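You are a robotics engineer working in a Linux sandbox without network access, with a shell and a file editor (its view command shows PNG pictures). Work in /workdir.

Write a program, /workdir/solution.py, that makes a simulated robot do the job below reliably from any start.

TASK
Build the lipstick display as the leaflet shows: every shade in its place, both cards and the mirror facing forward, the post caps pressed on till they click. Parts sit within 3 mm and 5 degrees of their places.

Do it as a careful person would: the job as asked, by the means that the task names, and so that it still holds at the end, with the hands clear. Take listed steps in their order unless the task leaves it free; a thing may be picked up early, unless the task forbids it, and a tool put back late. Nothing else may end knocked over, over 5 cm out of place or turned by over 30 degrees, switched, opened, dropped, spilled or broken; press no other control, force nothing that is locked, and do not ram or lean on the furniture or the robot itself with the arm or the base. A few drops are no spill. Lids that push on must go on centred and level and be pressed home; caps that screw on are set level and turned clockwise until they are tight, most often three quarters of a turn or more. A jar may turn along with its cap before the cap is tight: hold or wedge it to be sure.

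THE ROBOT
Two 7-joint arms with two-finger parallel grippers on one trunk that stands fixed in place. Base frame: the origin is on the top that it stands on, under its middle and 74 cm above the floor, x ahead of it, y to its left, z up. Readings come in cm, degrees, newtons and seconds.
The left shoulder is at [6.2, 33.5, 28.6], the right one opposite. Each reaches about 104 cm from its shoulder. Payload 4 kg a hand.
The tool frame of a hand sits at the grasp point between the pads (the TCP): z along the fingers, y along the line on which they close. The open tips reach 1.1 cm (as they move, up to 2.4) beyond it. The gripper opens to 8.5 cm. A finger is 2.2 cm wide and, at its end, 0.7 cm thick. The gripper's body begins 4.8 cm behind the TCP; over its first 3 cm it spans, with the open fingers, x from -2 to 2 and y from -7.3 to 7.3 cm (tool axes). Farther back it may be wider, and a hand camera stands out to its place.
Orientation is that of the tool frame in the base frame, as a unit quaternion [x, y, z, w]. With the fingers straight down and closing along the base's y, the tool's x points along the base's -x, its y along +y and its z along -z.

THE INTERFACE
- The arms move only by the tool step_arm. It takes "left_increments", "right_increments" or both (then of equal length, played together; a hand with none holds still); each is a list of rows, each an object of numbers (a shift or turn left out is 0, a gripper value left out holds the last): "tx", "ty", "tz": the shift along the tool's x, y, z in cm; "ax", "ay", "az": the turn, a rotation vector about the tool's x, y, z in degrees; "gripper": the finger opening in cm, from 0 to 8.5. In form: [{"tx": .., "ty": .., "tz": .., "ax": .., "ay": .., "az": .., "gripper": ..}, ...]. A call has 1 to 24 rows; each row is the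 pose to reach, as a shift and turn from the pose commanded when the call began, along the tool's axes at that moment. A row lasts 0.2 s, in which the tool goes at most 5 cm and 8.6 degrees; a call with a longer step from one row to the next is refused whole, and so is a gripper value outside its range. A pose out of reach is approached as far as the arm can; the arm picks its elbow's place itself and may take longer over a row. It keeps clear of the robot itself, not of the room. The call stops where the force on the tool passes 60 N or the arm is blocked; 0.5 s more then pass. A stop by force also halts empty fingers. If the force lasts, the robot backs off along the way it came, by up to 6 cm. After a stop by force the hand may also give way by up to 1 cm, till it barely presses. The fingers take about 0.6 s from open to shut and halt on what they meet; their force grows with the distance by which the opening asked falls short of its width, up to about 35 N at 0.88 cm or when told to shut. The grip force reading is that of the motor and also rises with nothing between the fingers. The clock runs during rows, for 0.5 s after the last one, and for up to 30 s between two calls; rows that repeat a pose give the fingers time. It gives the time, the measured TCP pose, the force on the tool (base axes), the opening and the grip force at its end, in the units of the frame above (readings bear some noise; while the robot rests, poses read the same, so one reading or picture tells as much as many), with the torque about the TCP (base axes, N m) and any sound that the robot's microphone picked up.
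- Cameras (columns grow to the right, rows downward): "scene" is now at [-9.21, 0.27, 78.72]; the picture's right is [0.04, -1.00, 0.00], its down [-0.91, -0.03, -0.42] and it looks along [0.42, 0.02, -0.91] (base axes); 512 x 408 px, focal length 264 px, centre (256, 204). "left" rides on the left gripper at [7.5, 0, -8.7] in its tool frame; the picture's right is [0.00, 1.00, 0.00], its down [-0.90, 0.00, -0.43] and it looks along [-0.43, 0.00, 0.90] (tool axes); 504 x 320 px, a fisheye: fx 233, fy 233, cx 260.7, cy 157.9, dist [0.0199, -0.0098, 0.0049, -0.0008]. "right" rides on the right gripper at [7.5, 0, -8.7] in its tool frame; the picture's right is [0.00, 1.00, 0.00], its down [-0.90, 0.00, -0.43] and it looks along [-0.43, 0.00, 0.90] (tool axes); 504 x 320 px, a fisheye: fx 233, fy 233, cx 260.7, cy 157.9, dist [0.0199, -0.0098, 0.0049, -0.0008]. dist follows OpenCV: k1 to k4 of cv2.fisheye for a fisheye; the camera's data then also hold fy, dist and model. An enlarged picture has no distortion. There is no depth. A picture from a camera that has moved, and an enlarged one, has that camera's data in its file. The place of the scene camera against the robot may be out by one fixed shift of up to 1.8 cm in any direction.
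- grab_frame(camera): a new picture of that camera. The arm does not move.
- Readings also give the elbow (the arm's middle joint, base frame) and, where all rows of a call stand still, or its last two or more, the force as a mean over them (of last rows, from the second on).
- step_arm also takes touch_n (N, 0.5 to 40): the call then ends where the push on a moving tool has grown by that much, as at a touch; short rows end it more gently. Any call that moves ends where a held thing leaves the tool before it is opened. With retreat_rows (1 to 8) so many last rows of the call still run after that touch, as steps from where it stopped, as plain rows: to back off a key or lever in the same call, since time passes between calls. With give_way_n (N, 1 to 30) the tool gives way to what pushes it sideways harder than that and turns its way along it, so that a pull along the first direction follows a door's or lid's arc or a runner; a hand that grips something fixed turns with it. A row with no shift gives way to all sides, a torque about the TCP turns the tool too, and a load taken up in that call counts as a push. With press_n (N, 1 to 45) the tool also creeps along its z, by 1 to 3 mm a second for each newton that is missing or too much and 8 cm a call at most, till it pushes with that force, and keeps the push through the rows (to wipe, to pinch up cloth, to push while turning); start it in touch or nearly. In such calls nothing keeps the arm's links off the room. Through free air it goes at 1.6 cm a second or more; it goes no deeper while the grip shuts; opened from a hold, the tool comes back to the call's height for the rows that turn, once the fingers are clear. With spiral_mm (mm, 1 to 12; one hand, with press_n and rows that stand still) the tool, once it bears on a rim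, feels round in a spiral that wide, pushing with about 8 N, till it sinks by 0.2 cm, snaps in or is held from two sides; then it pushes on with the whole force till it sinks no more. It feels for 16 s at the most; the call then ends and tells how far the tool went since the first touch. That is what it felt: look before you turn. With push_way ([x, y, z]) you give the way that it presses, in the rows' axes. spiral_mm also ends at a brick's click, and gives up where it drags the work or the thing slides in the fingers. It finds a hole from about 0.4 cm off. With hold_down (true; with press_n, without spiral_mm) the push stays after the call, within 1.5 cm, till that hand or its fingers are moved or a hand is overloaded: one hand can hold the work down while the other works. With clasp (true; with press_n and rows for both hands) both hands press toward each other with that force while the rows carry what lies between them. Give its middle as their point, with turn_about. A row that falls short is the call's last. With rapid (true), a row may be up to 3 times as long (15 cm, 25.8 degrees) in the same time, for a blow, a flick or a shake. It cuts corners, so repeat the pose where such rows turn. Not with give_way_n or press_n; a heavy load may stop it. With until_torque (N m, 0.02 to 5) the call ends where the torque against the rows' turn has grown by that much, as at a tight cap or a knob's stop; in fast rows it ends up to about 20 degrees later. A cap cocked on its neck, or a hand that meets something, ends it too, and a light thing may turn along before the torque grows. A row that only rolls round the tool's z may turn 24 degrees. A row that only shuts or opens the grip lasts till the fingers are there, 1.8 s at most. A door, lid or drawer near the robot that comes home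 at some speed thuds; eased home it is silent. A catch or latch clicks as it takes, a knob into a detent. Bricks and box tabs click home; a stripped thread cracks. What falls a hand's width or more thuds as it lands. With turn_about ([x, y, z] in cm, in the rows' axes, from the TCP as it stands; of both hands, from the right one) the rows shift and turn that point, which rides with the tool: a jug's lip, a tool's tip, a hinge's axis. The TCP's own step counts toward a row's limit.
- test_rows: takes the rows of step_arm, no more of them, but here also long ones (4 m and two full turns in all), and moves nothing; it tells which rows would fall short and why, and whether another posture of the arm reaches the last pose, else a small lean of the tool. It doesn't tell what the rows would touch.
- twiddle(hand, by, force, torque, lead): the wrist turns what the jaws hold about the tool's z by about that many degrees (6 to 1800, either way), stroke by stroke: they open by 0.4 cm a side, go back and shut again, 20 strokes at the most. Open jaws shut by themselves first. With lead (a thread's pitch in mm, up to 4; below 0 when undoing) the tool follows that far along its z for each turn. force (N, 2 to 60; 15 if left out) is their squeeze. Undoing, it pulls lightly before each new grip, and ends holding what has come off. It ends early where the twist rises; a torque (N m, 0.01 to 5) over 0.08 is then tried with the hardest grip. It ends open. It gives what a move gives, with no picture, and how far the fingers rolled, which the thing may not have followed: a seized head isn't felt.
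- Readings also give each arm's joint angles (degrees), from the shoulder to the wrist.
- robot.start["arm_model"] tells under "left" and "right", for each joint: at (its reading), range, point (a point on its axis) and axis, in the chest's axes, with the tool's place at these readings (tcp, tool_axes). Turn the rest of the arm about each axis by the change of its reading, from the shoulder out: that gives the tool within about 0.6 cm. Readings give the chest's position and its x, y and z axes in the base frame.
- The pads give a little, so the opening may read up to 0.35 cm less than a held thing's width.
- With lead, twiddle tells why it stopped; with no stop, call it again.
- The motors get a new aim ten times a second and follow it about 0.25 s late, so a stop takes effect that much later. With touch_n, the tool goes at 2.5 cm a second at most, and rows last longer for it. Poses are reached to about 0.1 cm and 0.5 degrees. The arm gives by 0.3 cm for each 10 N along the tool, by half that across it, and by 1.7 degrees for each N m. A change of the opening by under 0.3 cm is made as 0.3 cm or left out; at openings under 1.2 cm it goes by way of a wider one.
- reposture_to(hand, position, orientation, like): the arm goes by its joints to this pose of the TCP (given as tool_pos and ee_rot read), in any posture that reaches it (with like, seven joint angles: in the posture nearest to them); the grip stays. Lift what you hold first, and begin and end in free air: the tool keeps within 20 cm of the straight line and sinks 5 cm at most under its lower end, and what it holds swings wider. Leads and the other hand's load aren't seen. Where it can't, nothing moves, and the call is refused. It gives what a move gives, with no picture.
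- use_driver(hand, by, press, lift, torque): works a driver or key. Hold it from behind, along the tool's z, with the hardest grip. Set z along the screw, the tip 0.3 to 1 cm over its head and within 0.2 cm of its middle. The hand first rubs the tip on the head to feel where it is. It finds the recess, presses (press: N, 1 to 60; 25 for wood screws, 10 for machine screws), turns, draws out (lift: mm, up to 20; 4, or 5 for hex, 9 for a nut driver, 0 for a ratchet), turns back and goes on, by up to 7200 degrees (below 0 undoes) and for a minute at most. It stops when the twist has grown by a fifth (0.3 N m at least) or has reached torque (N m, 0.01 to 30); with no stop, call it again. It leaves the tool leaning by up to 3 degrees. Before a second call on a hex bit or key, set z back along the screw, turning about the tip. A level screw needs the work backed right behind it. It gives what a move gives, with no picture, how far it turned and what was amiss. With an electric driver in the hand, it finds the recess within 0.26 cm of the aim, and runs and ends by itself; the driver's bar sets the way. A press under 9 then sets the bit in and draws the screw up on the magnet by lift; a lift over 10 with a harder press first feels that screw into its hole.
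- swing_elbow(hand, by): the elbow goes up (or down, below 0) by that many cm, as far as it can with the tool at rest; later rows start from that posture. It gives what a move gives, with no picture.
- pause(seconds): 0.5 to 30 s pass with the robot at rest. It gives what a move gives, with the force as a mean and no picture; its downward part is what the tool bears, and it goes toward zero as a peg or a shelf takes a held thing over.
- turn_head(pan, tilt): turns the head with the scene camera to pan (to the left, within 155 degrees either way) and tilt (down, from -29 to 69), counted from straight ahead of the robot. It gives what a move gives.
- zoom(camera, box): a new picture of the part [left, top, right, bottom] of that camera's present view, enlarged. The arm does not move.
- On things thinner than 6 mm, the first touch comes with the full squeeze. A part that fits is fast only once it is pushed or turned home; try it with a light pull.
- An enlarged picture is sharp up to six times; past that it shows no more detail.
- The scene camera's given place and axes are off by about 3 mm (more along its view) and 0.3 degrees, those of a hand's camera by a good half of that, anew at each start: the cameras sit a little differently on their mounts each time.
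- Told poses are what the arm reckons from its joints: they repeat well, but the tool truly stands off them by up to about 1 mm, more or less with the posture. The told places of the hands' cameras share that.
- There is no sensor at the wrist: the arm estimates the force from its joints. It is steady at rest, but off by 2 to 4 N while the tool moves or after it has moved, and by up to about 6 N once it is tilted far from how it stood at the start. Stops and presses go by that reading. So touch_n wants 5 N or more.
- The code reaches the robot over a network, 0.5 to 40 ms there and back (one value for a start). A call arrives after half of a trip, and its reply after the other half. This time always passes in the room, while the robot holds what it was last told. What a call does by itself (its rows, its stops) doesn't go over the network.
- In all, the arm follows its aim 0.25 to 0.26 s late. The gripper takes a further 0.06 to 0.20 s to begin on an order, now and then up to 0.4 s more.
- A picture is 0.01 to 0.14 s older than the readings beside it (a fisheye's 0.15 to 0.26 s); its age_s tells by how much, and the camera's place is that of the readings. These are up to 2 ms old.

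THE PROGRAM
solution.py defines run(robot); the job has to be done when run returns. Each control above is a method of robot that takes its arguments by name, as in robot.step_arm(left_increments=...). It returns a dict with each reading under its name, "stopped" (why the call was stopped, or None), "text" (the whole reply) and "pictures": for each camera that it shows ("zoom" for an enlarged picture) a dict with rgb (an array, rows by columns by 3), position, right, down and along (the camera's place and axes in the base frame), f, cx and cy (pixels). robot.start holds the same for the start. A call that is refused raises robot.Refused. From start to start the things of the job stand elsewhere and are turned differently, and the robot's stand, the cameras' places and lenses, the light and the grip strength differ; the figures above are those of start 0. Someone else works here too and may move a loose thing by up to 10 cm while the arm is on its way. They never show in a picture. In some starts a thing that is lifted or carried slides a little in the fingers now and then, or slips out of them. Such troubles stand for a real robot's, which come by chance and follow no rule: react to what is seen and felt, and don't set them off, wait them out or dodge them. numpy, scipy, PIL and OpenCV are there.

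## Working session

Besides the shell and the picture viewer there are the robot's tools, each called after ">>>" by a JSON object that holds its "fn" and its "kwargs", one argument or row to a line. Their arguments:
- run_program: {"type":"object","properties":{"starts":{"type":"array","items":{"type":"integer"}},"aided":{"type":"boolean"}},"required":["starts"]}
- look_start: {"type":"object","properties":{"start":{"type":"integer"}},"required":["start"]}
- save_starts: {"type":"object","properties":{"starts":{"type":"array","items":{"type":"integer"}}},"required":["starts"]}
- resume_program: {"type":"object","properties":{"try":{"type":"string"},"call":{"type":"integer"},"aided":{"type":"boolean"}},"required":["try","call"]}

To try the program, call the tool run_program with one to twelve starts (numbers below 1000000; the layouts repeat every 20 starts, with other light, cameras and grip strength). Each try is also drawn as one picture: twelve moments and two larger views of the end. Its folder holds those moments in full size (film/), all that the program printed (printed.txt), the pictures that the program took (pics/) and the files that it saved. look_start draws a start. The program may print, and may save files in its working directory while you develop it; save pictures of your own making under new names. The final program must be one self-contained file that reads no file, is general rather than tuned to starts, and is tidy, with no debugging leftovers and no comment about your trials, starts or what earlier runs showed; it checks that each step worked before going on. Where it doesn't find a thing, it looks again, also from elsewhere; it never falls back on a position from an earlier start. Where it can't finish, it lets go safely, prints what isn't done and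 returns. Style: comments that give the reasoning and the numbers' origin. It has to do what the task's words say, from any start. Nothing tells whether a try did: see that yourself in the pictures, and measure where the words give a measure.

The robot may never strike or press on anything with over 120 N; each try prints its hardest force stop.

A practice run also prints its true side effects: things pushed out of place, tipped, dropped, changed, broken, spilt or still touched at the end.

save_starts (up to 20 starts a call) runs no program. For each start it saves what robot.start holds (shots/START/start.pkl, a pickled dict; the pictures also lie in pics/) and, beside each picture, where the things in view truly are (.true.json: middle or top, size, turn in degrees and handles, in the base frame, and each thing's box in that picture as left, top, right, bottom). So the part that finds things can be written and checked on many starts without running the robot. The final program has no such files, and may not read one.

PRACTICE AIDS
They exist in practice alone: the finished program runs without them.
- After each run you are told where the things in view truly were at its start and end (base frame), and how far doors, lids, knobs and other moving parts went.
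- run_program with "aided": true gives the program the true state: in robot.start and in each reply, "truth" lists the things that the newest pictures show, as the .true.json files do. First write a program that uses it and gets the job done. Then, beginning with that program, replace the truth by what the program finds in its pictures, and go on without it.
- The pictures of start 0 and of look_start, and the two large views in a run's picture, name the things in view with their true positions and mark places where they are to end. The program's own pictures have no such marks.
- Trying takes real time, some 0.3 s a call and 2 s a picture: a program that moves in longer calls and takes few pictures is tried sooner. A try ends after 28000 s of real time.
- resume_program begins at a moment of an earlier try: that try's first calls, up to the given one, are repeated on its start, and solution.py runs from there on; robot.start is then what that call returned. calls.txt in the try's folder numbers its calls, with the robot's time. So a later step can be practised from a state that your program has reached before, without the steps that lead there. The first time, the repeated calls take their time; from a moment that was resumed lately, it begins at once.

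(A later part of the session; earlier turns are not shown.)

```bash
cd /workdir; cat src/i_scene.py
```

```text
# ---------------------------------------------------------------------------------------------------------------------
# The robot in its scene: travelling and looking
# ---------------------------------------------------------------------------------------------------------------------

SURVEY_HEIGHT = 36.0
TABLE_LOW, TABLE_HIGH = (-14, -72), (74, 76)
CARRY_STEP = 1.0    # 5 cm/s: a post that is dropped at over 12 cm/s has the energy to topple
SEEN = 0.4          # a thing that is in view shows 0.6 to 0.9 of its edges


def nearest(views, frame):
    """The three views that show a place from nearest."""
    place = frame[:3, 3]
    return sorted((view for view in views if view.holds(view.pixels(place))), key=lambda view: norm(view.eye - place))[:3]


def best_of(fits):
    return max(fits, key=lambda result: result[1])


def level(frame):
    """The upright frame at the same place."""
    return shift(*frame[:3, 3])


def facing_robot(thing, frame):
    """Of the turns that give a standing thing the same shape, the one with its face nearest to the robot."""
    yaw = yaw_of(frame)
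    return frame @ turn(z=wrap(yaw, thing.period) - yaw) if thing.period and not lies(frame) else frame


@dataclass
class Hold:
    arm: Arm
    thing: Thing
    grip: np.ndarray        # the thing's pose in the tool frame
    width: float
    rests: list             # where it was taken from, and where else it may come to rest if it slips out

    @property
    def pose(self):
        return self.arm.pose @ self.grip

    def hand_at(self, frame):
        return frame @ inverse(self.grip)


class Scene:
    def __init__(self, robot):
        self.arms = [Arm(robot, side) for side in ("left", "right")]
        self.base, self.rack, self.leaflet = base(), rack(), leaflet()
        self.posts, self.mirror = [post(), post()], mirror()
        self.header, self.strip = card("header card", 21.7, HEADER_HEIGHT, 2.6), card("shade strip", 21.6, 3.8, 1.3)
        self.riser, self.pot, self.caps = riser(), pot(), [cap(), cap()]
        self.glosses = [gloss(shade) for shade in GLOSS_SHADES]
        self.lipsticks = [lipstick(shade) for shade in LIPSTICK_SHADES]
        self.racked = [*self.posts, self.mirror, self.header, self.strip]
        self.loose = [self.riser, *self.glosses, *self.lipsticks, self.pot, *self.caps]
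        self.body = robot_body(self.arms)
        self.things = [self.body, self.base, self.rack, self.leaflet, *self.racked, *self.loose]
        self.working = None     # the arm that is not parked
        self.hold = None
        self.done = set()       # the parts that are in their places
        self.bare = None        # how much each cell of the table looked bare in the survey
        self.table = None       # an outline that is known to lie on the table
        self.barred = {ROOMY: [], TIGHT: []}        # arms with poses that they have turned out not to reach

    def cloud(self, *without):
        return cloud_of(thing for thing in self.things if thing not in without)

    def screens(self, *without):
        return [solid for thing in self.things if thing.pose is not None and thing not in without
                for solid in placed(thing.solids, thing.pose)]

    def engage(self, arm):
        """Only one arm is over the table at a time."""
        if self.working not in (None, arm):
            self.park(self.working)
        self.working = arm

    def can_go(self, arm, stops, solids, cloud, rooms=ROOMY):
        """Whether roomy ways lead from stop to stop, and the robot itself finds them within reach."""
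        route = [arm.pose]
        for stop in stops:
            way = next(ways(arm, route[-1], stop, solids, cloud, rooms), None)
            if way is None:
                return False
            route += way + [stop]
        self.engage(arm)
        return arm.reaches(route[1:])

    def move(self, arm, way, **options):
        """A move through free air: nothing may stop it."""
        stopped = arm.follow(way, **options)
        self.check_hold()
        if stopped:
            raise Trouble(f"the {arm.side} arm was stopped: {stopped}")

    def check_hold(self):
        if self.hold and self.hold.arm.width < self.hold.width - 0.2:
            hold, self.hold = self.hold, None
            below = [frame for frame in hold.rests if norm((frame - hold.pose)[:2, 3]) < 3]
            raise Lost(f"the {hold.thing.name} has slipped out of the fingers",
                       *below or [shift(z=-hold.pose[2, 3]) @ hold.pose])

    def travel(self, arm, goal, opening=None):
        """Goes up, across and down to the goal, on a way that the robot has found within reach beforehand."""
        self.engage(arm)
        load = placed(self.hold.thing.solids, self.hold.grip) if self.hold else []
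        solids = hand_solids(round(max(opening or 0, arm.width), 1)) + load
        choices = itertools.islice(ways(arm, arm.pose, goal, solids, self.cloud(), ROOMY + TIGHT), 8)
        way = next((way for way in choices if arm.reaches(way + [goal])), None)
        for barred in self.barred.values():     # till it has arrived
            barred.append((arm, goal))
        if way is None:
            raise Trouble(f"the {arm.side} arm finds no free way")
        self.move(arm, way[:1])
        self.move(arm, way[1:], step=CARRY_STEP if self.hold else 4.0, grip=opening)
        arm.raise_elbow()
        self.move(arm, [way[-1], goal], step=2.5)
        for barred in self.barred.values():
            barred.pop()
        arm.rest()

    def go_to_any(self, hands, opening):
        """Brings a hand to the one of these poses that is easiest to get to; tells whether there was one."""
        cloud = self.cloud()
        choices = [(strain(arm, hand, opening, cloud) + 3 * (arm is not self.working)
                    + norm(turn_of(inverse(arm.pose) @ hand)) / 180, arm, hand) for arm in self.arms for hand in hands]
        for cost, arm, hand in sorted(choices, key=lambda choice: choice[0])[:6]:
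            if cost < 8 and self.can_go(arm, [hand], hand_solids(opening), cloud):
                self.travel(arm, hand, opening)
                return True
        return False

    def park(self, arm):
        """Out to the side, so far that the elbow leans away from the other arm."""
        self.travel(arm, shift(4, 72 * arm.sign, SURVEY_HEIGHT) @ fingers_down(-90 * arm.sign), WIDE)
        self.working = None

    def sweep(self, arm):
        """Views of this arm's half of the table."""
        self.travel(arm, shift(2, 57 * arm.sign, SURVEY_HEIGHT) @ fingers_down(-90 * arm.sign), WIDE)
        views = arm.look_round()
        for x, y in ((28, 60), (28, 44), (28, 28), (28, 12), (28, -4), (10, 12)):
            self.travel(arm, shift(x, y * arm.sign, SURVEY_HEIGHT) @ fingers_down(90 * arm.sign), WIDE)
            views += arm.look_round()
        return views

    def survey(self):
        for arm in self.arms:
            self.move(arm, [shift(z=SURVEY_HEIGHT - arm.pose[2, 3]) @ arm.pose])
        self.park(self.arms[1])
        views = {arm: self.sweep(arm) for arm in self.arms}
        chart = Chart(sum(views.values(), []), TABLE_LOW, TABLE_HIGH)
        for thing, reach in ((self.base, 6), (self.rack, 6), (self.leaflet, 30)):
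            score, thing.pose = chart.search(thing.patches, [turn(z=yaw) for yaw in range(-reach, reach + 1, 2)])[0]
            if score < 0.4:
                raise Trouble(f"the {thing.name} is not to be seen")
        self.fill_rack()
        for arm in self.arms[::-1]:
            self.calibrate(arm, views[arm], arm is self.arms[-1])
        views = sum(views.values(), [])
        self.rack.pose, _ = fit(self.rack.solids, self.rack.pose, views, (0.8, 0.8, 0, 0, 0, 3))
        self.fill_rack()
        chart = Chart(views, TABLE_LOW, TABLE_HIGH)
        for thing in self.loose:
            guesses = chart.search(thing.patches, thing.stances(), self.taken(thing, 30), 3)
            found, quality = self.likeliest(thing, guesses, views)
            thing.pose = facing_robot(thing, found) if quality > SEEN else None
        self.bare = chart.layer("bare", 0)
        # The floor may have the table's colour, but whatever lies between the things' feet is table.
        feet = self.cloud()
        self.table = cv2.convexHull(feet[feet[:, 2] < 1, :2].astype(np.float32))

    def fill_rack(self):
        for thing, place in zip(self.racked, RACK_PLACES):
            thing.pose = self.rack.pose @ shift(*place, RACK_FLOOR)

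    def calibrate(self, arm, survey, first):
        """Finds how the camera sits on the hand, from views of the base with the hand turned all ways."""
        views, solids = [], self.base.solids
        self.engage(arm)
        for yaw, height in itertools.product(QUARTERS, (20, 32)):
            hand = self.base.pose @ shift(z=height) @ fingers_down(yaw) @ shift(x=height / 5 - 6)
            if strain(arm, hand, WIDE, self.cloud()) < 4 and clearance(hand_solids(WIDE), hand, self.cloud(), 2.5) > 2.2 \
                    and self.can_go(arm, [hand], hand_solids(WIDE), self.cloud(), ROOMY + TIGHT):
                self.travel(arm, hand, WIDE)
                views.append(arm.look(carry(self.base.pose, lattice((-8.5, 8.5), (-14, 14), [BASE_TOP]))))
        views += [view for view in survey if view.holds(view.pixels(self.base.pose[:3, 3]), -100)]
        seen = []
        for view in views:
            own, _ = fit(solids, self.base.pose, [view], (0.9, 0.9, 0, 0, 0, 1.5))
            own, quality = fit(solids, own, [view], (0.2, 0.2, 0.5, 0.3, 0.3, 0.3))
            if quality > 0.45:
                seen.append(Edges(view, solids, own, 0.2))
                seen[-1].match(own, 0.03)
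        if len(seen) < 4:
            raise Trouble("the base is not seen well enough to check the cameras")
        start = self.base.pose

        def misses(x):
            frame = moved(start, (*x[:2], 0, 0, 0, x[2]))
            return np.concatenate([edges.misses(frame, moved(edges.view.camera, x[3:])) for edges in seen])

        x = least_squares(misses, np.zeros(9), loss="soft_l1", f_scale=0.015).x
        found = moved(start, (*x[:2], 0, 0, 0, x[2]))
        if first:
            self.base.pose = found
        arm.offset = self.base.pose[:3, 3] - found[:3, 3]
        arm.mount = moved(arm.mount, x[3:])
        for view in survey:
            view.camera = shift(*arm.offset) @ moved(view.camera, x[3:])

    def taken(self, thing, height):
        """Where this thing cannot be, as something else is; base and rack count up to this height."""
        others = [other for other in self.loose + self.racked if other is not thing and other.pose is not None]
        return [solid for other in others for solid in placed(other.solids[:1], other.pose)] + \
            placed([box(18, 33, -1, height)], self.base.pose) + placed([box(11, 25, -1, height)], self.rack.pose) + \
            placed([box(16, 42, -1, 30, x=8)], self.leaflet.pose) + \
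            [drum(9, -1, 30, *arm.shoulder[:2]) for arm in self.arms] + [drum(9, -1, 30), box(18, 5, -1, 30, x=-2)]

    def settle(self, thing, guess, views, reach, twist, lift=0):
        """The pose of a resting thing, which can only be off by a shift and a turn about the vertical. With a lift it
        may also lie on something, higher and aslant."""
        frame = level(guess @ shift(*thing.middle)) @ turn(z=bearing_of(guess[:3, 2]) if lies(guess) else 0)
        twist = 0 if thing.period == 0 and tilt_of(guess) < 5 else twist
        found, quality = fit(placed(thing.solids, inverse(frame) @ guess), frame, views,
                             (reach, reach, lift, 0, 10 * lift, twist), self.screens(thing))
        return found @ inverse(frame) @ guess, quality

    def likeliest(self, thing, guesses, views):
        """Of guesses scored by colour, the one that its edges bear out best, and the share of them that is found."""
        best = 0.0, None, 0.0
        for score, guess in sorted(guesses, key=lambda guess: -guess[0]):
            if score > max(best[0], 0.15):
                found, quality = self.settle(thing, guess, nearest(views, guess), 0.6, 15 if thing.period == 90 else 6)
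                best = max(best, (score * quality, found, quality), key=lambda result: result[0])
        return best[1:]

    def look_at(self, arm, thing, frame, margin=0.6):
        return arm.look(carry(frame, thing.corners + margin * np.sign(thing.corners - thing.middle)))


# ---------------------------------------------------------------------------------------------------------------------
# Finding a thing again that has been moved or has fallen
# ---------------------------------------------------------------------------------------------------------------------

SURE = 0.55         # the share of edges from which on a thing is believed to be where nothing else vouches for it


class Finder(Scene):
    def grounded(self, thing, frame):
        """The frame raised or lowered till the thing rests on the table, the base or the rack."""
        points = carry(frame, thing.skin)
        floor = np.zeros(len(points))
        for stand in (self.base, self.rack):        # their outer 0.6 cm are left out, as a guess can be off by that
            half = stand.solids[0].half
            floor[np.all(np.abs(carry(inverse(stand.pose), points))[:, :2] < half[:2] - 0.6, axis=1)] = 2 * half[2]
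        return shift(z=(floor - points[:, 2]).max()) @ frame

    def guesses(self, thing, chart):
        """The three likeliest places of a thing, standing or lying, by its colours."""
        found = []
        looks = [(thing.patches, thing.stances())] + [(flank, thing.lying(roll)) for roll, flank in thing.flanks]
        for (patches, stances), floor in itertools.product(looks, (0, BASE_TOP)):
            raised = [shift(z=floor) @ stance for stance in stances]
            found += chart.search(patches, raised, self.taken(thing, 2), 2, len(stances)) if patches else []
        found = [(score, self.grounded(thing, frame)) for score, frame in found if score > 0.15]
        for _ in range(3):
            best, _ = self.likeliest(thing, found, chart.views)
            if best is not None:
                yield best
                found = [guess for guess in found if norm(carry(guess[1] - best, thing.middle)) > 2]

    def circle_round(self, thing, frame, wide=None):
        """Close views of a thing's supposed place from three sides; views of what is round it are added to wide."""
        over, close = shift(*carry(frame, thing.middle)[:2], 27), []
        for side in (0, 120, 240):
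            if self.go_to_any([over @ fingers_down(side + yaw) @ shift(x=-back)
                               for back in (3, 10, -4) for yaw in (0, 30, -30)], WIDE):
                close.append(self.look_at(self.working, thing, frame, 2))
                if wide is not None:
                    wide += self.working.look_round()
        return close

    def identify(self, thing, guess, views):
        """Takes the pose near the guess that the views bear out, if there is one, and tells whether there is."""
        def best(frames, solids):
            fits = [self.settle(thing, frame, views, 0.5, 6, 0.6 * lies(frame)) for frame in frames]
            return max(fits, key=lambda result: support(solids, result[0], views, self.screens(thing)))

        frames = [guess]
        if thing in self.caps and guess[2, 3] < 5:      # its colours are the same from all sides, its edges faint
            foot = level(self.grounded(thing, level(guess @ shift(*thing.middle))))
            frames = [best_of(fit_outline(thing.solids, foot @ stance, views) for stance in [np.eye(4)] + thing.lying())[0]]
        elif lies(guess):       # it may be the other way round, or propped up at one end
            pivot = level(guess @ shift(*thing.middle)) @ turn(z=bearing_of(guess[:3, 2]))
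            frames = [self.grounded(thing, pivot @ turn(z=yaw) @ turn(y=pitch) @ inverse(pivot) @ guess)
                      for yaw in (0, 180) for pitch in range(-30, 31, 10)]
        found, quality = best(frames, thing.solids)
        if thing.marks:
            found, quality = best([found @ turn(z=yaw) for yaw in QUARTERS], thing.solids + thing.marks)
        if quality > SURE:
            thing.pose = found if thing.marks else facing_robot(thing, found)
        return quality > SURE

    def find(self, thing):
        """Looks for a lost thing at its haunts, then round them, then over the whole table."""
        def charts():
            if wide:
                yield Chart(wide, thing.haunts[0][:2, 3] - 20, thing.haunts[0][:2, 3] + 20)
            yield Chart([view for arm in self.arms for view in self.sweep(arm)], TABLE_LOW, TABLE_HIGH)

        wide = []
        close = self.circle_round(thing, thing.haunts[0], wide) if thing.haunts else []
        self.check_neighbours(wide)
        if close and self.identify(thing, best_of(self.settle(thing, haunt, close, 0.4, 3) for haunt in thing.haunts)[0], close):
            return
        for chart in charts() if thing.low_grasps or thing.patches else ():
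            for guess in self.guesses(thing, chart):
                if (close := self.circle_round(thing, guess)) and self.identify(thing, guess, close):
                    return
        raise Trouble(f"the {thing.name} is nowhere to be seen")

    def check_neighbours(self, views):
        """A thing that falls may knock over others; those that the views miss at their places count as lost."""
        for thing in self.loose:
            if thing.pose is not None and thing not in self.done and len(near := nearest(views, thing.pose)) > 1:
                if self.settle(thing, thing.pose, near, 0.5, 3)[1] < SEEN:
                    thing.pose, thing.haunts = None, (thing.pose,)
```

```bash
cd /workdir; cat src/j_handler.py src/k_job.py
```

```text
# ---------------------------------------------------------------------------------------------------------------------
# Taking and placing
# ---------------------------------------------------------------------------------------------------------------------

# The holes leave 0.06 cm a side, about what a picture tells. A foot that lands on the rim is lifted and tried again at
# these offsets along and across the camera's view; along it, a picture tells least.
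HOPS = sorted(itertools.product((0, 0.1, -0.1, 0.2, -0.2, 0.3, -0.3), (0, 0.07, -0.07, 0.14, -0.14)),
              key=lambda hop: norm(np.multiply(hop, (0.7, 1))))[:21]


def hovers(thing, hand, opening):
    """The heights over a grasp from which the hand looks at a thing: over all parts, just over this one, and round it."""
    tips = lowest(finger_solids(opening), hand)
    over_all, over_it = OVER_PARTS + 0.5 - tips, carry(thing.pose, thing.corners)[:, 2].max() + 1.5 - tips
    return [over_all, over_it, 0] if over_all > over_it + 2.5 else [max(over_all, over_it), 0]


class Handler(Finder):
    def choose(self, thing, places):
        """A plan whose ways are free and that the robot itself finds within reach, or None. Tight ways come last."""
        cloud = self.cloud(thing)
        for rooms, barred in self.barred.items():
            for _ in range(12):
                if (plan := plan_move(self.arms, thing, thing.pose, places, cloud, barred)) is None:
                    break
                pick, put = thing.pose @ plan.spin @ plan.grasp.hand, plan.place @ plan.grasp.hand
                solids = hand_solids(plan.opening) + placed(thing.solids, inverse(plan.grasp.hand))
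                if self.can_go(plan.arm, [pick, put], solids, cloud, rooms):
                    return plan
                barred.append((plan.arm, put if self.can_go(plan.arm, [pick], solids, cloud, rooms) else pick))
        return None

    def take(self, thing, plan):
        """Comes down on a thing in stages with a look at each, since it may be moved while the arm is on its way."""
        arm, grasp = plan.arm, plan.spin @ plan.grasp.hand
        rises = hovers(thing, thing.pose @ grasp, plan.opening)
        self.travel(arm, shift(z=rises[0]) @ thing.pose @ grasp, plan.opening)
        for last, rise in zip([None] + rises, rises):
            if last:
                self.move(arm, [shift(z=last) @ thing.pose @ grasp])
                self.move(arm, [shift(z=rise) @ thing.pose @ grasp], step=0.5, touch_n=8)
                arm.rest()
            reach = 0.3 if last or thing not in self.loose else 0.7
            twist = 1 if thing not in self.loose else 3 if last or thing.period != 90 else 10
            found, quality = self.settle(thing, thing.pose, [self.look_at(arm, thing, thing.pose, 1.0)], reach, twist)
            if quality < SEEN:
                raise Lost(f"the {thing.name} is no longer where it was", thing.pose)
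            thing.pose = found
        self.move(arm, [thing.pose @ grasp])
        arm.squeeze(0)
        arm.rest()
        width, view = arm.width, self.look_at(arm, thing, thing.pose)
        found, quality = self.settle(thing, thing.pose, [view], 0.15, 0)
        if abs(width - plan.grasp.width) > 0.2 or quality < SEEN:
            arm.squeeze(plan.opening)
            raise Lost(f"the fingers closed to {width:.1f} cm, not on the {thing.name}", thing.pose)
        self.hold = Hold(arm, thing, inverse(view.hand) @ found @ plan.spin, width, [found @ plan.spin])
        thing.pose = None
        self.move(arm, [shift(z=3) @ arm.pose], step=0.6)

    def regard(self):
        """Looks how the held thing sits now: it can slide down between the pads and swing about them."""
        hold = self.hold
        self.check_hold()
        view, screens = self.look_at(hold.arm, hold.thing, hold.pose), self.screens()
        pads = level(view.hand @ shift(z=finger_reach(hold.width) - 0.9)) @ turn(z=yaw_of(view.hand))
        sits = inverse(pads) @ hold.pose
        solids = placed(hold.thing.solids, sits)
        slide, swing = hold.thing.slack
        reach = (0, 0.1, slide / 12, 0.3, swing / 10, 0.2)
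        found, quality = fit(solids, pads, [view], reach, screens)
        if slide:
            slid, _ = fit(solids, pads, [view], (0, 0, slide, 0, swing, 0), screens)
            slid, better = fit(solids, slid, [view], reach, screens)
            if better > quality + 0.02:         # in doubt it has not moved
                found, quality = slid, better
        if quality > SEEN:
            hold.grip = inverse(view.hand) @ found @ sits

    def sight(self, place, depth, holders):
        """The place as this hand's camera sees it from here; each posture has its own error of up to 1 mm."""
        if not holders:
            return place
        hold, frame = self.hold, level(place)
        foot = hold.thing.corners[:, :2].max(0)
        view = hold.arm.look(carry(place, lattice(*np.outer(foot + 4, (1, -1)), [depth])))
        solids = [solid for holder in holders for solid in placed(holder.solids, inverse(frame) @ holder.pose)]
        found, quality = fit(solids, frame, [view], (0.2, 0.2, 0, 0, 0, 0.2 * (foot.max() > 5)),
                             self.screens(*holders) + placed(hold.thing.solids, hold.pose))
        return found @ inverse(frame) @ place if quality > 0.5 else place

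    def overhang(self):
        """How far along itself the held card's end is off. That end is the first step in colour along the top edge: it
        measures 4 or more in the smooth picture, and shade on the card stays under 1.3."""
        hold, steps = self.hold, np.arange(-1.5, 1.5, 0.02)
        view = self.look_at(hold.arm, hold.thing, hold.pose, 1.5)
        side, (_, end, top) = np.sign(carry(inverse(hold.pose), view.eye)[1]), hold.thing.corners.max(0)
        colours = sample(view.smooth, view.pixels(carry(hold.pose, lattice([0], side * (end + steps), [top])))[None])[0]
        slope = norm(colours[4:] - colours[:-4])
        first = np.argmax(slope > 2)
        return side * steps[first + np.argmax(slope[first:first + 8]) + 2] if slope[first] > 2 else 0.0

    def level_out(self, rim, narrow):
        """Sets a card down beside its slot: that swings it level between the pads and tells its height. On the narrow
        tops of the posts one end may find no hold, which shows as a touch that comes late."""
        hold, arm, beside = self.hold, self.hold.arm, rim @ shift(x=-0.62)      # midway from groove to post's face
        self.move(arm, [hold.hand_at(shift(z=2.5) @ beside)])
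        arm.touch(hold.hand_at(shift(z=-0.4 if narrow else -1.5) @ beside), 0.15, TOUCH + 2)
        arm.rest()
        self.check_hold()
        late = rim[2, 3] - hold.pose[2, 3]
        print(hold.thing.name, "levelled at", (inverse(beside) @ hold.pose)[:3, 3].round(2), round(self.overhang(), 2))
        if narrow and late > 0.17:
            raise Trouble(f"the {hold.thing.name} hangs askew")
        hold.grip = inverse(arm.pose) @ shift(z=late) @ hold.pose @ shift(y=self.overhang())
        self.move(arm, [shift(z=1) @ arm.pose], step=0.5)

    def sink(self, aim, depth):
        """Lowers the held thing from just over the rim till it touches; tells whether that is on the floor."""
        hold, arm, narrow = self.hold, self.hold.arm, depth == GROOVE
        foot = hold.thing.corners[hold.thing.corners[:, 2] < 1]
        entered = depth - (1.5 if narrow else 0.6)
        for height, step, touch in ((entered, 0.1, TOUCH), (-0.6, 0.2, TOUCH), (-0.6, 0.1, 2 * TOUCH)):
            if arm.touch(hold.hand_at(shift(z=height) @ aim), step, touch) or height < 0 or arm.reply["stopped"]:
                arm.rest()
                self.regard()
                gap = carry(hold.pose, foot)[:, 2].max() - aim[2, 3]
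                print(hold.thing.name, "foot at", (inverse(level(aim)) @ hold.pose)[:3, 3].round(2), round(gap, 2))
                if gap < 0.45 or gap > depth - 0.3:
                    return gap < 0.45
            elif narrow and abs(self.overhang()) > 0.1:     # it swings under 4 N, which is too little to feel
                raise Trouble(f"the {hold.thing.name} has caught with one end")
        return False

    def lower(self, place, depth, holders=()):
        """Brings the held thing down into a hole of this depth; returns where it then stands."""
        hold, arm = self.hold, self.hold.arm
        hold.rests += [place, shift(z=depth) @ place]
        self.travel(arm, hold.hand_at(shift(z=depth + 2.5) @ place))
        self.regard()
        for hop in [(0, 0)] + HOPS:
            if not any(hold.thing.slack):
                self.level_out(shift(z=depth) @ self.sight(place, depth, holders), depth == GROOVE)
            self.move(arm, [hold.hand_at(shift(z=depth + 1) @ place)])
            arm.rest()
            self.regard()
            seen = self.sight(place, depth, holders)
            aim = shift(*carry(turn(z=yaw_of(arm.pose)), (*hop, 0))) @ seen
            for height in (0.7, 0.4):       # the second move makes up for what the first has missed
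                self.move(arm, [hold.hand_at(shift(z=depth + height) @ aim)])
            if self.sink(aim, depth):
                return seen
            self.move(arm, [shift(z=max(place[2, 3] + depth + 2.5 - hold.pose[2, 3], 0.5)) @ arm.pose], step=0.6)
        raise Trouble(f"the {hold.thing.name} does not go in")

    def let_go(self, place, away=(0, 0, 1)):
        """Opens the fingers, draws back and checks that the thing rests at its place."""
        (arm, thing, width), self.hold = (self.hold.arm, self.hold.thing, self.hold.width), None
        thing.pose = place
        arm.squeeze(float(np.clip(width + LET_GO, 1.3, WIDE)))      # under 1.2 cm the fingers go by way of a wider opening
        if thing is self.mirror and width > 1.2:        # held by its stem, it has its disc right over the fingers
            self.move(arm, [arm.pose @ shift(z=-1.5)], step=0.5)
        self.move(arm, [shift(*np.multiply(away, 7)) @ arm.pose], step=1.0)
        arm.rest()
        view = self.look_at(arm, thing, place)
        found, quality = self.settle(thing, place, [view], 0.25, 1)
        if quality < SEEN:
            raise Lost(f"the {thing.name} does not rest where it was let go", place)
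        thing.pose = found
        return view

    def set_down(self, place):
        """Lowers the held thing till it touches a flat top, and lets it go."""
        hold, arm = self.hold, self.hold.arm
        hold.rests.append(place)
        self.travel(arm, hold.hand_at(shift(z=2.5) @ place))
        self.regard()
        self.move(arm, [hold.hand_at(shift(z=1) @ place)])
        if not arm.touch(hold.hand_at(shift(z=-1.5) @ place)):
            self.check_hold()
            raise Trouble(f"the {hold.thing.name} does not touch down")
        self.let_go(place)

    def free_spots(self, thing, stances):
        """Spot by spot, those midway between the arms first, the poses in which the thing has room on the bare table."""
        def roomy(frame):
            cells = ((carry(frame, thing.skin)[:, :2] - TABLE_LOW) / Chart.CELL).astype(int)
            return all(cv2.pointPolygonTest(self.table, (x, y), True) > 2 for x, y, _ in carry(frame, thing.corners)) \
                and self.bare[tuple(cells.T)].mean() > 0.6 and clearance(thing.solids, shift(z=1) @ frame, cloud, 3.1) > 3

        cloud = self.cloud(thing)
        spots = itertools.product(range(12, 60, 5), range(-55, 60, 5))
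        for x, y in sorted(spots, key=lambda spot: np.hypot(spot[0] - 24, spot[1])):
            if poses := list(filter(roomy, (shift(x, y) @ stance for stance in stances))):
                yield poses

    def stop_over(self, thing, stances, onward):
        """Sets a thing on a free spot in one of the stances, from where it can be brought on to one of the places
        that onward tells for that pose. Tells whether there was such a spot."""
        cloud = self.cloud(thing)
        for poses in itertools.islice(self.free_spots(thing, stances), 30):
            while plan := self.choose(thing, poses):
                if plan_move(self.arms, thing, plan.place, onward(plan.place), cloud, self.barred[ROOMY]):
                    self.take(thing, plan)
                    self.set_down(plan.place)
                    return True
                poses = [frame for frame in poses if frame is not plan.place]
        return False

    def fetch(self, thing, place):
        """Takes a thing so that it can be brought to the place, and returns that as the grasp turns it. If no one
        grasp will do, it is first stood on a free spot; if it lies in a tight place, it is even first laid on one."""
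        places, upright = [place @ spin for spin in thing.spins()], [turn(z=yaw) for yaw in range(0, 360, 30)]
        flat = [stance for roll in (QUARTERS if thing.period else [0]) for stance in thing.lying(roll, 30)]
        stand_up = partial(self.stop_over, thing, upright, lambda _: places)
        lay_out = partial(self.stop_over, thing, flat, lambda at: [shift(*at[:2, 3]) @ stance for stance in upright])
        # Standing it up first squares a thing and shows its sides, but the mirror's stem is rather thin to stand on.
        plan = None if thing.fallen and thing is not self.mirror else self.choose(thing, places)
        if plan is None and (thing in self.loose or thing.fallen):
            if stand_up() or thing.fallen and lay_out() and stand_up():
                if thing.marks:
                    self.identify(thing, thing.pose, self.circle_round(thing, thing.pose))
                plan = self.choose(thing, places)
        if plan is None:
            raise Trouble(f"no arm can bring the {thing.name} to its place")
        self.take(thing, plan)
        return plan.place

    def put_back(self, thing):
        """Frees the hand: the held thing goes back to where it was taken from, or else onto a free spot."""
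        home = self.hold.rests[0]
        in_rack = thing in self.racked and abs(home[2, 3] - RACK_FLOOR) < 0.2 and not lies(home)
        stance = shift(*-carry(home, thing.middle)[:2], -carry(home, thing.skin)[:, 2].min()) @ home
        spots = (poses[0] for poses in self.free_spots(thing, [stance]))
        for place in itertools.chain([home], itertools.islice(spots, 20)):
            try:
                return self.let_go(self.lower(home, RACK_TOP - RACK_FLOOR)) if in_rack and place is home else self.set_down(place)
            except Trouble:
                if not self.hold:
                    raise
        raise Trouble(f"the {thing.name} cannot be set down")


# ---------------------------------------------------------------------------------------------------------------------
# The job
# ---------------------------------------------------------------------------------------------------------------------

ROUNDS = 5          # how often a part is tried


def stands_at(frame, place):
    return norm((frame - place)[:3, 3]) < 0.3 and tilt_of(frame) < 3


class Builder(Handler):
    @property
    def clicks(self):
        return sum(arm.clicks for arm in self.arms)

    def insert(self, thing, place, depth, holders):
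        if not stands_at(thing.pose, place):        # one that slips out over its hole may drop in
            self.let_go(self.lower(self.fetch(thing, place), depth, holders))

    def into_base(self, thing, spot, yaw=0, rim=BASE_TOP):
        self.insert(thing, self.base.pose @ shift(*spot, FLOOR) @ turn(z=yaw), rim - FLOOR, [self.base])

    def into_riser(self, thing, hole):
        self.insert(thing, self.riser.pose @ shift(*hole, RISER_TOP - HOLE), HOLE, [self.riser])

    def slide_header(self, thing):
        left, right = (post.pose[:3, 3] for post in self.posts)
        middle = shift(*(left + right) / 2) @ turn(z=bearing_of(left - right) - 90)
        self.insert(thing, middle @ shift(z=POST_TOP - GROOVE), GROOVE, self.posts)

    def cap_post(self, thing, holder, clicks):
        """Sets a cap on its peg and presses it with the shut fingertips till there are more clicks than before."""
        self.insert(thing, holder.pose @ shift(z=POST_TOP), PEG, [holder])
        over = level(thing.pose) @ shift(z=CAP_TOP + finger_reach(0) + 3)
        if not self.go_to_any([over @ fingers_down(yaw) for yaw in range(0, 360, 30)], 0.0):
            raise Trouble("no hand gets over the post cap")
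        arm = self.working
        top = shift(z=-3) @ arm.pose
        self.move(arm, [shift(z=0.6) @ top])
        arm.touch(shift(z=-0.5) @ top)
        for force in (15, 25, 35, 45):
            if self.clicks == clicks:
                arm.press(force)
        self.move(arm, [shift(z=5) @ top], step=1.0)
        if self.clicks == clicks:
            raise Lost("the post cap did not click", thing.pose)

    def set_riser(self, thing):
        """The header card leaves no room for an upright hand over the riser's recess. So the riser goes in leaning
        forward, as deep as the recess takes it that way, and slides home when it is let go."""
        home = self.base.pose @ shift(*RISER_PLACE, FLOOR)
        if stands_at(thing.pose, home):
            return
        entry = self.base.pose @ shift(*RISER_PLACE, BASE_TOP) @ shift(x=-2.05) @ turn(y=-8.6) @ shift(2, 0, -0.85)
        place = self.fetch(thing, entry)
        hold, arm = self.hold, self.hold.arm
        hold.rests += [home, place]
        self.travel(arm, hold.hand_at(shift(-0.5, 0, 2) @ place))
        self.regard()
        place = self.sight(place, 1, [self.base])
        self.move(arm, [hold.hand_at(shift(z=1.2) @ place)])
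        arm.touch(hold.hand_at(place))
        view = self.let_go(home, (-0.2, 0, 1.2))
        found, _ = best_of(fit(thing.solids, frame, [view], (0.2, 0.1, 0.5, 2, 4, 0.3), self.screens(thing))
                           for frame in (thing.pose, entry))
        if not stands_at(found, home):
            thing.pose = found
            raise Trouble("the gloss riser has not slid home")

    def steps(self):
        """The leaflet's seven steps. Each gives its parts, each with how it goes in, and the parts that it rests on."""
        yield {post: partial(self.into_base, spot=spot, yaw=yaw, rim=SOCKET_TOP)
               for post, spot, yaw in zip(self.posts, SOCKETS, (0, 180))}, []
        yield {self.header: self.slide_header}, self.posts
        for cap, post in zip(self.caps, self.posts):
            yield {cap: partial(self.cap_post, holder=post, clicks=self.clicks)}, [self.header]
        yield {self.riser: self.set_riser}, []
        yield {gloss: partial(self.into_riser, hole=hole) for gloss, hole in zip(self.glosses, RISER_HOLES)}, [self.riser]
        for parts in (zip((self.mirror, self.strip, self.pot), (MIRROR_PLACE, STRIP_PLACE, POT_PLACE)),
                      zip(self.lipsticks, RINGS)):
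            yield {thing: partial(self.into_base, spot=spot) for thing, spot in parts}, []

    def works(self, task, thing):
        """Runs a task on a part. If it goes wrong, that is told and the hand rises clear."""
        try:
            task(thing)
            return True
        except Trouble as trouble:
            print(f"Trouble: {trouble}.")
            if isinstance(trouble, Lost):
                thing.pose, thing.haunts = None, trouble.haunts
            if (arm := self.working) and arm.pose[2, 3] < 2 * OVER_PARTS:
                arm.follow([shift(z=np.clip(arm.headroom(arm.pose), 0, 5)) @ arm.pose], step=1.0)
            return False

    def attempt(self, thing, action):
        """Tries to put in one part. After a failure the hand is freed, and lost parts are looked for at once, lest the
        hand knock them over."""
        known = [other for other in self.loose if other is not thing and other.pose is not None]
        if thing.pose is not None and self.works(action, thing):
            self.done.add(thing)
        if self.hold and not self.works(self.put_back, thing) and self.hold:
            raise Trouble("the hand cannot be freed")
        for other in [thing] + known:
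            if other.pose is None:
                self.works(self.find, other)

    def build(self):
        """Works through the steps; within one, a part that fails waits till the others are out of its way. What is
        still left at the end is tried again, as the table is clear by then."""
        self.survey()
        for parts, supports in itertools.chain(self.steps(), self.steps()):
            barred = {thing: {ROOMY: [], TIGHT: []} for thing in parts}
            for _, thing in itertools.product(range(ROUNDS), parts):
                if thing not in self.done and self.done.issuperset(supports):
                    self.barred = barred[thing]
                    self.attempt(thing, parts[thing])
        self.engage(None)


def run(robot):
    builder = Builder(robot)
    try:
        builder.build()
    except Trouble as trouble:
        print(f"Trouble: {trouble}.")
    missing = [thing.name for thing in builder.racked + builder.loose if thing not in builder.done]
    print(f"Not done: {', '.join(missing)}." if missing else "The display is built.")
```

```bash
cd /workdir; cat dev/spy.py dev/inject.py dev/cfg.py dev/rec.py dev/mk.sh dev/sum.py dev/vf.py dev/dry2.py; ls runs | tail -30
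```

```text
# ---- development logging (not part of the final program)
import sys, pickle, traceback, builtins, re, time
np.set_printoptions(precision=2, suppress=True, linewidth=200)
LOG = open('log.txt', 'w'); STATE = dict(n=0, t=0, k=0); FITS = []
def log(*a):
    builtins.print(f"[{STATE['n']} {STATE['t']:.0f}s]", *a, file=LOG, flush=True)
def print(*a):
    log('PRINT', *a)
    if any(w in str(a[0]) for w in ('Not done', 'CRASH', 'display')): builtins.print(*a)
def ps(F): return f"{F[:3,3]} yaw {yaw_of(F):.1f} tilt {tilt_of(F):.1f}"
class Spy:
    def __init__(s, r): s._r = r
    def __getattr__(s, k):
        a = getattr(s._r, k)
        if k in ('start', 'Refused'): return a
        def f(**kw):
            r = a(**kw); STATE['n'] += 1; STATE['t'] = r.get('time', STATE['t'])
            side = kw.get('hand') or ('left' if 'left_increments' in kw else 'right')
            extra = [l for l in r['text'].split('\n') if not re.match(r'(time|left_|right_|chest|head pan|left joints allow|right joints allow)', l) and l.strip()]
            if k == 'step_arm':
                rows = kw[side + '_increments']; opts = {o: v for o, v in kw.items() if 'incr' not in o and o != 'push_way'}
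                if opts or r['stopped'] or len(rows) == 1 and rows[0].get('gripper') == 0 or extra:
                    log(' step', side[0], len(rows), opts, 'pos', np.array(r[side + '_tool_pos']), 'F', np.array(r[side + '_ft_force']).round(1), np.array(r[side + '_ft_torque']), 'w', r[side + '_grip_width'], r[side + '_gripper_force'], '|', ' / '.join(extra).replace('the force on the tool changed by as much as was asked', 'TOUCH').split('; the commanded pose')[0][:300], 'HEARD' * ('heard' in r['text']))
            elif k == 'test_rows':
                if 'every row' not in r['text']: log(' test', r['text'][:300])
            elif k in ('reposture_to',) or r.get('stopped') or k != 'zoom' and 'sound' in r['text'].lower(): log(' ', k, ' / '.join(extra)[:200], np.round(STATE.get(side, 0)), '->', np.round(r.get(side + '_joint angles', 0)), 'moved', np.array(r.get(side + '_tool_pos', 0)) - kw.get('position', 0))
            for s_ in ('left', 'right'): STATE[s_] = r.get(s_ + '_joint angles', STATE.get(s_))
            if r.get('truth'): STATE['truth'] = r['truth']
            return r
        return f
_fit = fit
def true_gap(th, F):
    if th is None or not STATE.get('truth'): return ''
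    words = th.name.split(); mid = carry(F, (th.corners.min(0) + th.corners.max(0)) / 2)
    c = [o for o in STATE['truth'] if all(w in o['name'].split() for w in words)]
    if not c: return ''
    o = min(c, key=lambda o: norm(np.array(o['centre']) - mid))
    return f"TRUE gap {np.array(o['centre']) - mid} tilt {o.get('tilt')} yaw {o.get('yaw')}"
def pack(v):
    return {k: (v.rgb.astype('uint8') if k == 'rgb' else getattr(v, k)) for k in ('rgb', 'focal', 'middle', 'camera', 'hand', 'opening')}
PACKS = {}
def fit(solids, frame, views, reach, screens=(), **kw):
    F, q = _fit(solids, frame, views, reach, screens, **kw)
    f = sys._getframe(1)
    if f.f_code.co_name == '<genexpr>': f = f.f_back
    who = f.f_code.co_name; L = f.f_locals
    th = L.get('thing') or getattr(L.get('hold'), 'thing', None)
    d = inverse(L['pads'] if who == 'regard' else frame) @ F
    if who != 'calibrate' and not (who == 'settle' and any(n in [x.name for x in traceback.extract_stack()] for n in ('guesses', 'identify'))):
        T = F @ L['sits'] if who == 'regard' else F @ inverse(frame) @ L['guess'] if who == 'settle' else None
        who = f.f_back.f_code.co_name if who == 'settle' else who + '/' + f.f_back.f_back.f_code.co_name if who == 'regard' else who
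        gap = true_gap(th, T) if T is not None else ''
        if not (who.startswith('regard') and reach[2] > 1):
            log(f' fit#{len(FITS)}', who, getattr(th, 'name', ''), 'd', d[:3, 3], turn_of(d), 'q', round(q, 2), gap)
        for v in views[:3]:
            if not hasattr(v, 'packed'): v.packed = pack(v)
        FITS.append(dict(who=who, name=getattr(th, 'name', ''), solids=[(s.shape, s.frame, s.half, s.sharp, s.bevel) for s in solids], frame=frame, result=F, reach=reach, q=q, T=T, gap=gap,
                         screens=[(s.shape, s.frame, s.half, s.sharp, s.bevel) for s in screens], views=[v.packed for v in views[:3]]))
    return F, q
_regard = Handler.regard
def regard(self):
    h = self.hold; before = h.pose; _regard(self); d = inverse(level(before) @ turn(z=yaw_of(h.arm.pose))) @ h.pose @ inverse(before) @ level(before) @ turn(z=yaw_of(h.arm.pose))
    log(' REGARD', h.thing.name, 'foot moved', d[:3, 3], turn_of(d), true_gap(h.thing, h.pose))
Handler.regard = regard
_plan_move = plan_move
def plan_move(arms, thing, *a, **kw):
    p = _plan_move(arms, thing, *a, **kw)
    if sys._getframe(1).f_code.co_name != 'choose' or not p: return p
    if p: log('PLAN', thing.name, ps(thing.pose), '->', p.arm.side, 'pick yaw', round(yaw_of(thing.pose @ p.spin @ p.grasp.hand)), 'to', p.place[:3, 3].round(), round(tilt_of(p.place)), 'put yaw', round(yaw_of(p.place @ p.grasp.hand)), 'lean', round(180 - tilt_of(p.grasp.hand)), 'cost', round(p.cost, 1))
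    else: log('PLAN', thing.name, ps(thing.pose), 'none')
    return p
_calibrate = Scene.calibrate
def calibrate(self, arm, *a):
    _calibrate(self, arm, *a); d = inverse(CAMERA_MOUNT) @ arm.mount
    log('CAL', arm.side, d[:3, 3], turn_of(d), 'offset', arm.offset, 'base', ps(self.base.pose))
Scene.calibrate = calibrate
_run = run
def run(robot):
    t0 = time.process_time()
    try: _run(Spy(robot))
    except Exception: print('CRASH', traceback.format_exc()[-1500:])
    import resource; log('cpu', round(time.process_time() - t0), 'MB', resource.getrusage(resource.RUSAGE_SELF).ru_maxrss // 1000)
    pickle.dump(FITS, open('fits.pkl', 'wb'))

_find = Finder.find
def find(self, thing):
    try: _find(self, thing)
    finally:
        log('FIND', thing.name, 'none' if thing.pose is None else ps(thing.pose) + ' ' + true_gap(thing, thing.pose),
            [(o['centre'], o['tilt']) for o in STATE.get('truth', []) if all(w in o['name'].split() for w in thing.name.split())])
Finder.find = find

_identify = Finder.identify; IDS = []
def identify(self, thing, guess, views):
    ok = _identify(self, thing, guess, views)
    log(f'IDENT#{len(IDS)}', thing.name, len(views), ps(guess), '->', ok and ps(thing.pose) + ' ' + true_gap(thing, thing.pose))
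    IDS.append(dict(name=thing.name, guess=guess, ok=ok, views=[pack(v) for v in views], things=[t.pose for t in self.things], index=self.things.index(thing), truth=STATE.get('truth')))
    pickle.dump(IDS[-1], open(f'id{len(IDS) - 1}.pkl', 'wb')); IDS[-1] = None
    return ok
Finder.identify = identify
_guesses = Finder.guesses; GS = []
def guesses(self, thing, chart):
    if len(chart.views) < 10:
        pickle.dump(dict(name=thing.name, haunts=thing.haunts, views=[pack(v) for v in chart.views], things=[t.pose for t in self.things], index=self.things.index(thing), truth=STATE.get('truth')), open(f'gs{len(GS)}.pkl', 'wb'))
        log(f'GUESS#{len(GS)}', thing.name); GS.append(0)
    return _guesses(self, thing, chart)
Finder.guesses = guesses


# drops on purpose, to practise the recovery
DROPPED = set(); RNG = np.random.default_rng(SEED)
_move = Scene.move
def move(self, arm, way, **options):
    h = self.hold
    if h and len(way) > 3 and sys._getframe(1).f_code.co_name == 'travel' and h.thing not in DROPPED and any(w in h.thing.name for w in WHICH):
        DROPPED.add(h.thing); k = max(int(len(way) * RNG.uniform(*SHARE)), 1)
        if k > 1: arm.follow(way[:k - 1], step=1.0)
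        start = arm.pose; rows = arm.rows([between(start, way[k - 1], s / 4) for s in range(1, 9)], start)
        for r in rows[3:]: r['gripper'] = h.width + 0.8
        arm.note(arm.call('step_arm', **{arm.side + '_increments': rows})); arm.aim = arm.pose; arm.squeeze(0)
        log('NOTE dropped', h.thing.name, ps(h.pose)); self.check_hold()
    _move(self, arm, way, **options)
Scene.move = move
_steps = Builder.steps
def steps(self):
    for parts, supports in _steps(self):
        yield {t: a for t, a in parts.items() if not any(w in t.name for w in SKIP)}, supports
Builder.steps = steps
ROUNDS = 2
SEED=1; WHICH=('post','mirror','pink gloss','red gloss','pot','red lip','purple lip'); SHARE=(0.05,0.5); SKIP=('strip','orange','beige','purple gloss','pink lip','brown')
import sys,re,glob
# story of the recoveries: rec.py run [from to] 
f=glob.glob(f'/workdir/runs/{sys.argv[1]}/log.txt')[0]; a,b=(map(int,sys.argv[2:4]) if len(sys.argv)>2 else (0,10**9)); out=[]
for l in open(f):
    m=re.match(r'\[(\d+) (\d+)s\] +(.*)',l)
    if not m or not a<=int(m.group(1))<=b: continue
    t=m.group(3)
    if not re.match('PRINT Trouble|NOTE|IDENT|FIND|PLAN|GUESS',t): continue
    t=re.sub(r'-?\d+\.\d*',lambda x:f'{float(x.group()):.1f}'.replace('.0','').replace('-0 ','0 '),t); t=re.sub(r'\s+',' ',t).replace('[ ','[').replace(' ]',']').replace('PRINT Trouble: the','!').replace(' yaw ',' y').replace(' tilt ',' t').replace('lipstick','lip').replace('TRUE gap','gap')
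    if t.startswith('PLAN'):
        t=re.sub(r' pick y\S+| put y\S+| cost.*','',t)
        if out and out[-1][1].startswith(t[:12]): out.pop()
    if t.startswith('FIND') and 'none' not in t: continue
    if t.startswith('GUESS') and out: out[-1]=(out[-1][0],out[-1][1]+' '+t.split()[0]); continue
    out.append((m.group(1),t[:130]))
for n,t in out: print(n,t)
#!/bin/bash
cd /workdir; cat src/*.py dev/spy.py "$@" > solution.py; python3 -m py_compile solution.py && echo ok
# compact summary of logs: python sum.py 014
import sys,glob,re
vec=lambda s:[float(x) for x in s.split()]
for f in sorted(glob.glob(f'/workdir/runs/{sys.argv[1]}*/log.txt'),key=lambda f:int(f.split('start')[-1].split('/')[0])):
    print('==',f.split('/')[-2]); L=open(f).read().split('\n')
    for l in L:
        show=any(w in l for w in (' test ','spiral','CRASH','none','cpu','NOTE')) or ('heard' in l and 'snap' not in l) or ('stopped' in l and 'TOUCH' not in l)
        if 'PRINT' in l:
            m=re.search(r'foot at \[(.*?)\] (\S+)',l)
            show=not m or max(map(abs,vec(m.group(1))+[float(m.group(2))]))>.3
        m=re.search(r'REGARD.*moved \[(.*?)\] \[(.*?)\]',l)
        if m and (max(map(abs,vec(m.group(1))))>.2 or max(map(abs,vec(m.group(2))))>1.2): show=True
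        m=re.search(r'TRUE gap \[(.*?)\] tilt (\S+)',l)
        if m and max(map(abs,vec(m.group(1))))>.32 and ' spot ' not in l and ' regard' not in l: show=True
        m=re.search(r' q ([\d.]+)',l)
        if m and float(m.group(1))<.5 and ' spot ' not in l: show=True
        if show: print(re.sub(r'\s+',' ',l)[:int(sys.argv[2]) if len(sys.argv)>2 else 170])
# view fits:  python vf.py run_dir cols scale i j k ...
from sv import *
def load(run):
    F=pickle.load(open(glob.glob(f'{ROOT}/runs/{run}*/fits.pkl')[0],'rb'))
    for f in F:
        f['solids']=[Solid(*s) for s in f['solids']]; f['screens']=[Solid(*s) for s in f['screens']]; f['views']=[unpack(v) for v in f['views']]
    return F
def show(f,i,size=420,k=0,frame=None,plain=False):
    v=f['views'][k]; s=size/max(v.rgb.shape[:2])
    im=draw(v,f['solids'],f['result'] if frame is None else frame,s,screens=f['screens']) if not plain else cv2.resize(u8(255*(v.rgb/255)**.75),None,fx=s,fy=s,interpolation=cv2.INTER_CUBIC)
    cv2.putText(im,f"{i} {f['who']} {f['name']} {f['q']:.2f}",(3,12),0,.42,(255,255,0),1,cv2.LINE_AA); return im
if __name__=='__main__':
    F=load(sys.argv[1]); ids=sys.argv[4:]
    save(tile([show(F[int(i.rstrip('p'))],i,int(sys.argv[3]),plain=i.endswith('p')) for i in ids],int(sys.argv[2])),'a.png')
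# dry run with drops:  python dry2.py seed kinds layouts...
from dry import *
import re
G['ROUNDS']=3
kinds=sys.argv[2].split(',')
for n in map(int,sys.argv[3:]):
    seed=int(sys.argv[1]); rng=np.random.default_rng(1000*seed+n); t0=time.time(); b=setup(n,0); out=[]
    chosen=[]
    for k in kinds:
        c=[t for t in b.racked+b.loose if t.name.endswith(k)]; chosen+=[c[i] for i in rng.permutation(len(c))[:2]]
    fallen={}; take=b.take; takes={}
    def dtake(thing,plan):
        home=thing.pose; take(thing,plan); takes[thing]=takes.get(thing,0)+1
        if thing in chosen and thing not in fallen:
            b.hold=None; cloud=b.cloud(thing)
            for _ in range(3000):
                at=home[:2,3]+(plan.place-home)[:2,3]*rng.uniform(0,1)**2+rng.normal(0,5,2)
                st=thing.lying(rng.choice([0,180] if thing is b.mirror else [0,90,180,270] if thing.marks else [0]))
                P=b.grounded(thing,shift(*at)@st[rng.integers(len(st))])
                if (P[2,3]<2.5 or rng.uniform()<.1) and clearance(thing.solids,shift(z=.25)@P,cloud)>.1 and -9<at[0]<60 and abs(at[1])<60: break
            fallen[thing]=P; raise Lost('dropped')
    def find(thing): thing.pose=fallen[thing]
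    b.take=dtake; b.find=find; b.survey=lambda:None; msgs=[]
    G['print']=lambda t:msgs.append(t); b.build()
    for t in chosen:
        if t in fallen: out.append(f"{t.name.split()[-1]}:{takes[t]-1}"+('' if t in b.done else f'-FAIL{carry(fallen[t],t.middle).round().astype(int)}'.replace(' ',',')))
    print(n,' '.join(out),{m for m in msgs if 'dropped' not in m and 'Not' not in m and 'bring' not in m} or '',round(time.time()-t0),flush=True)
    bad=[t for t in chosen if t in fallen and t not in b.done]
    if bad: pickle.dump(dict(n=n,poses=[t.pose for t in b.things],bad=[b.things.index(t) for t in bad]),open(f'{ROOT}/tmp/bad_{seed}_{n}.pkl','wb'))
017_start2
017_start4
017_start7
018_start0
018_start4
019_start2
019_start5
020_start1
020_start3
020_start8
021_start21
021_start26
021_start28
021_start30
021_start31
022_start0
022_start26
022_start28
022_start4
023_start20
023_start24
023_start33
023_start35
024_start20
024_start24
025_start24
026_start1
026_start2
026_start5
026_start8
```

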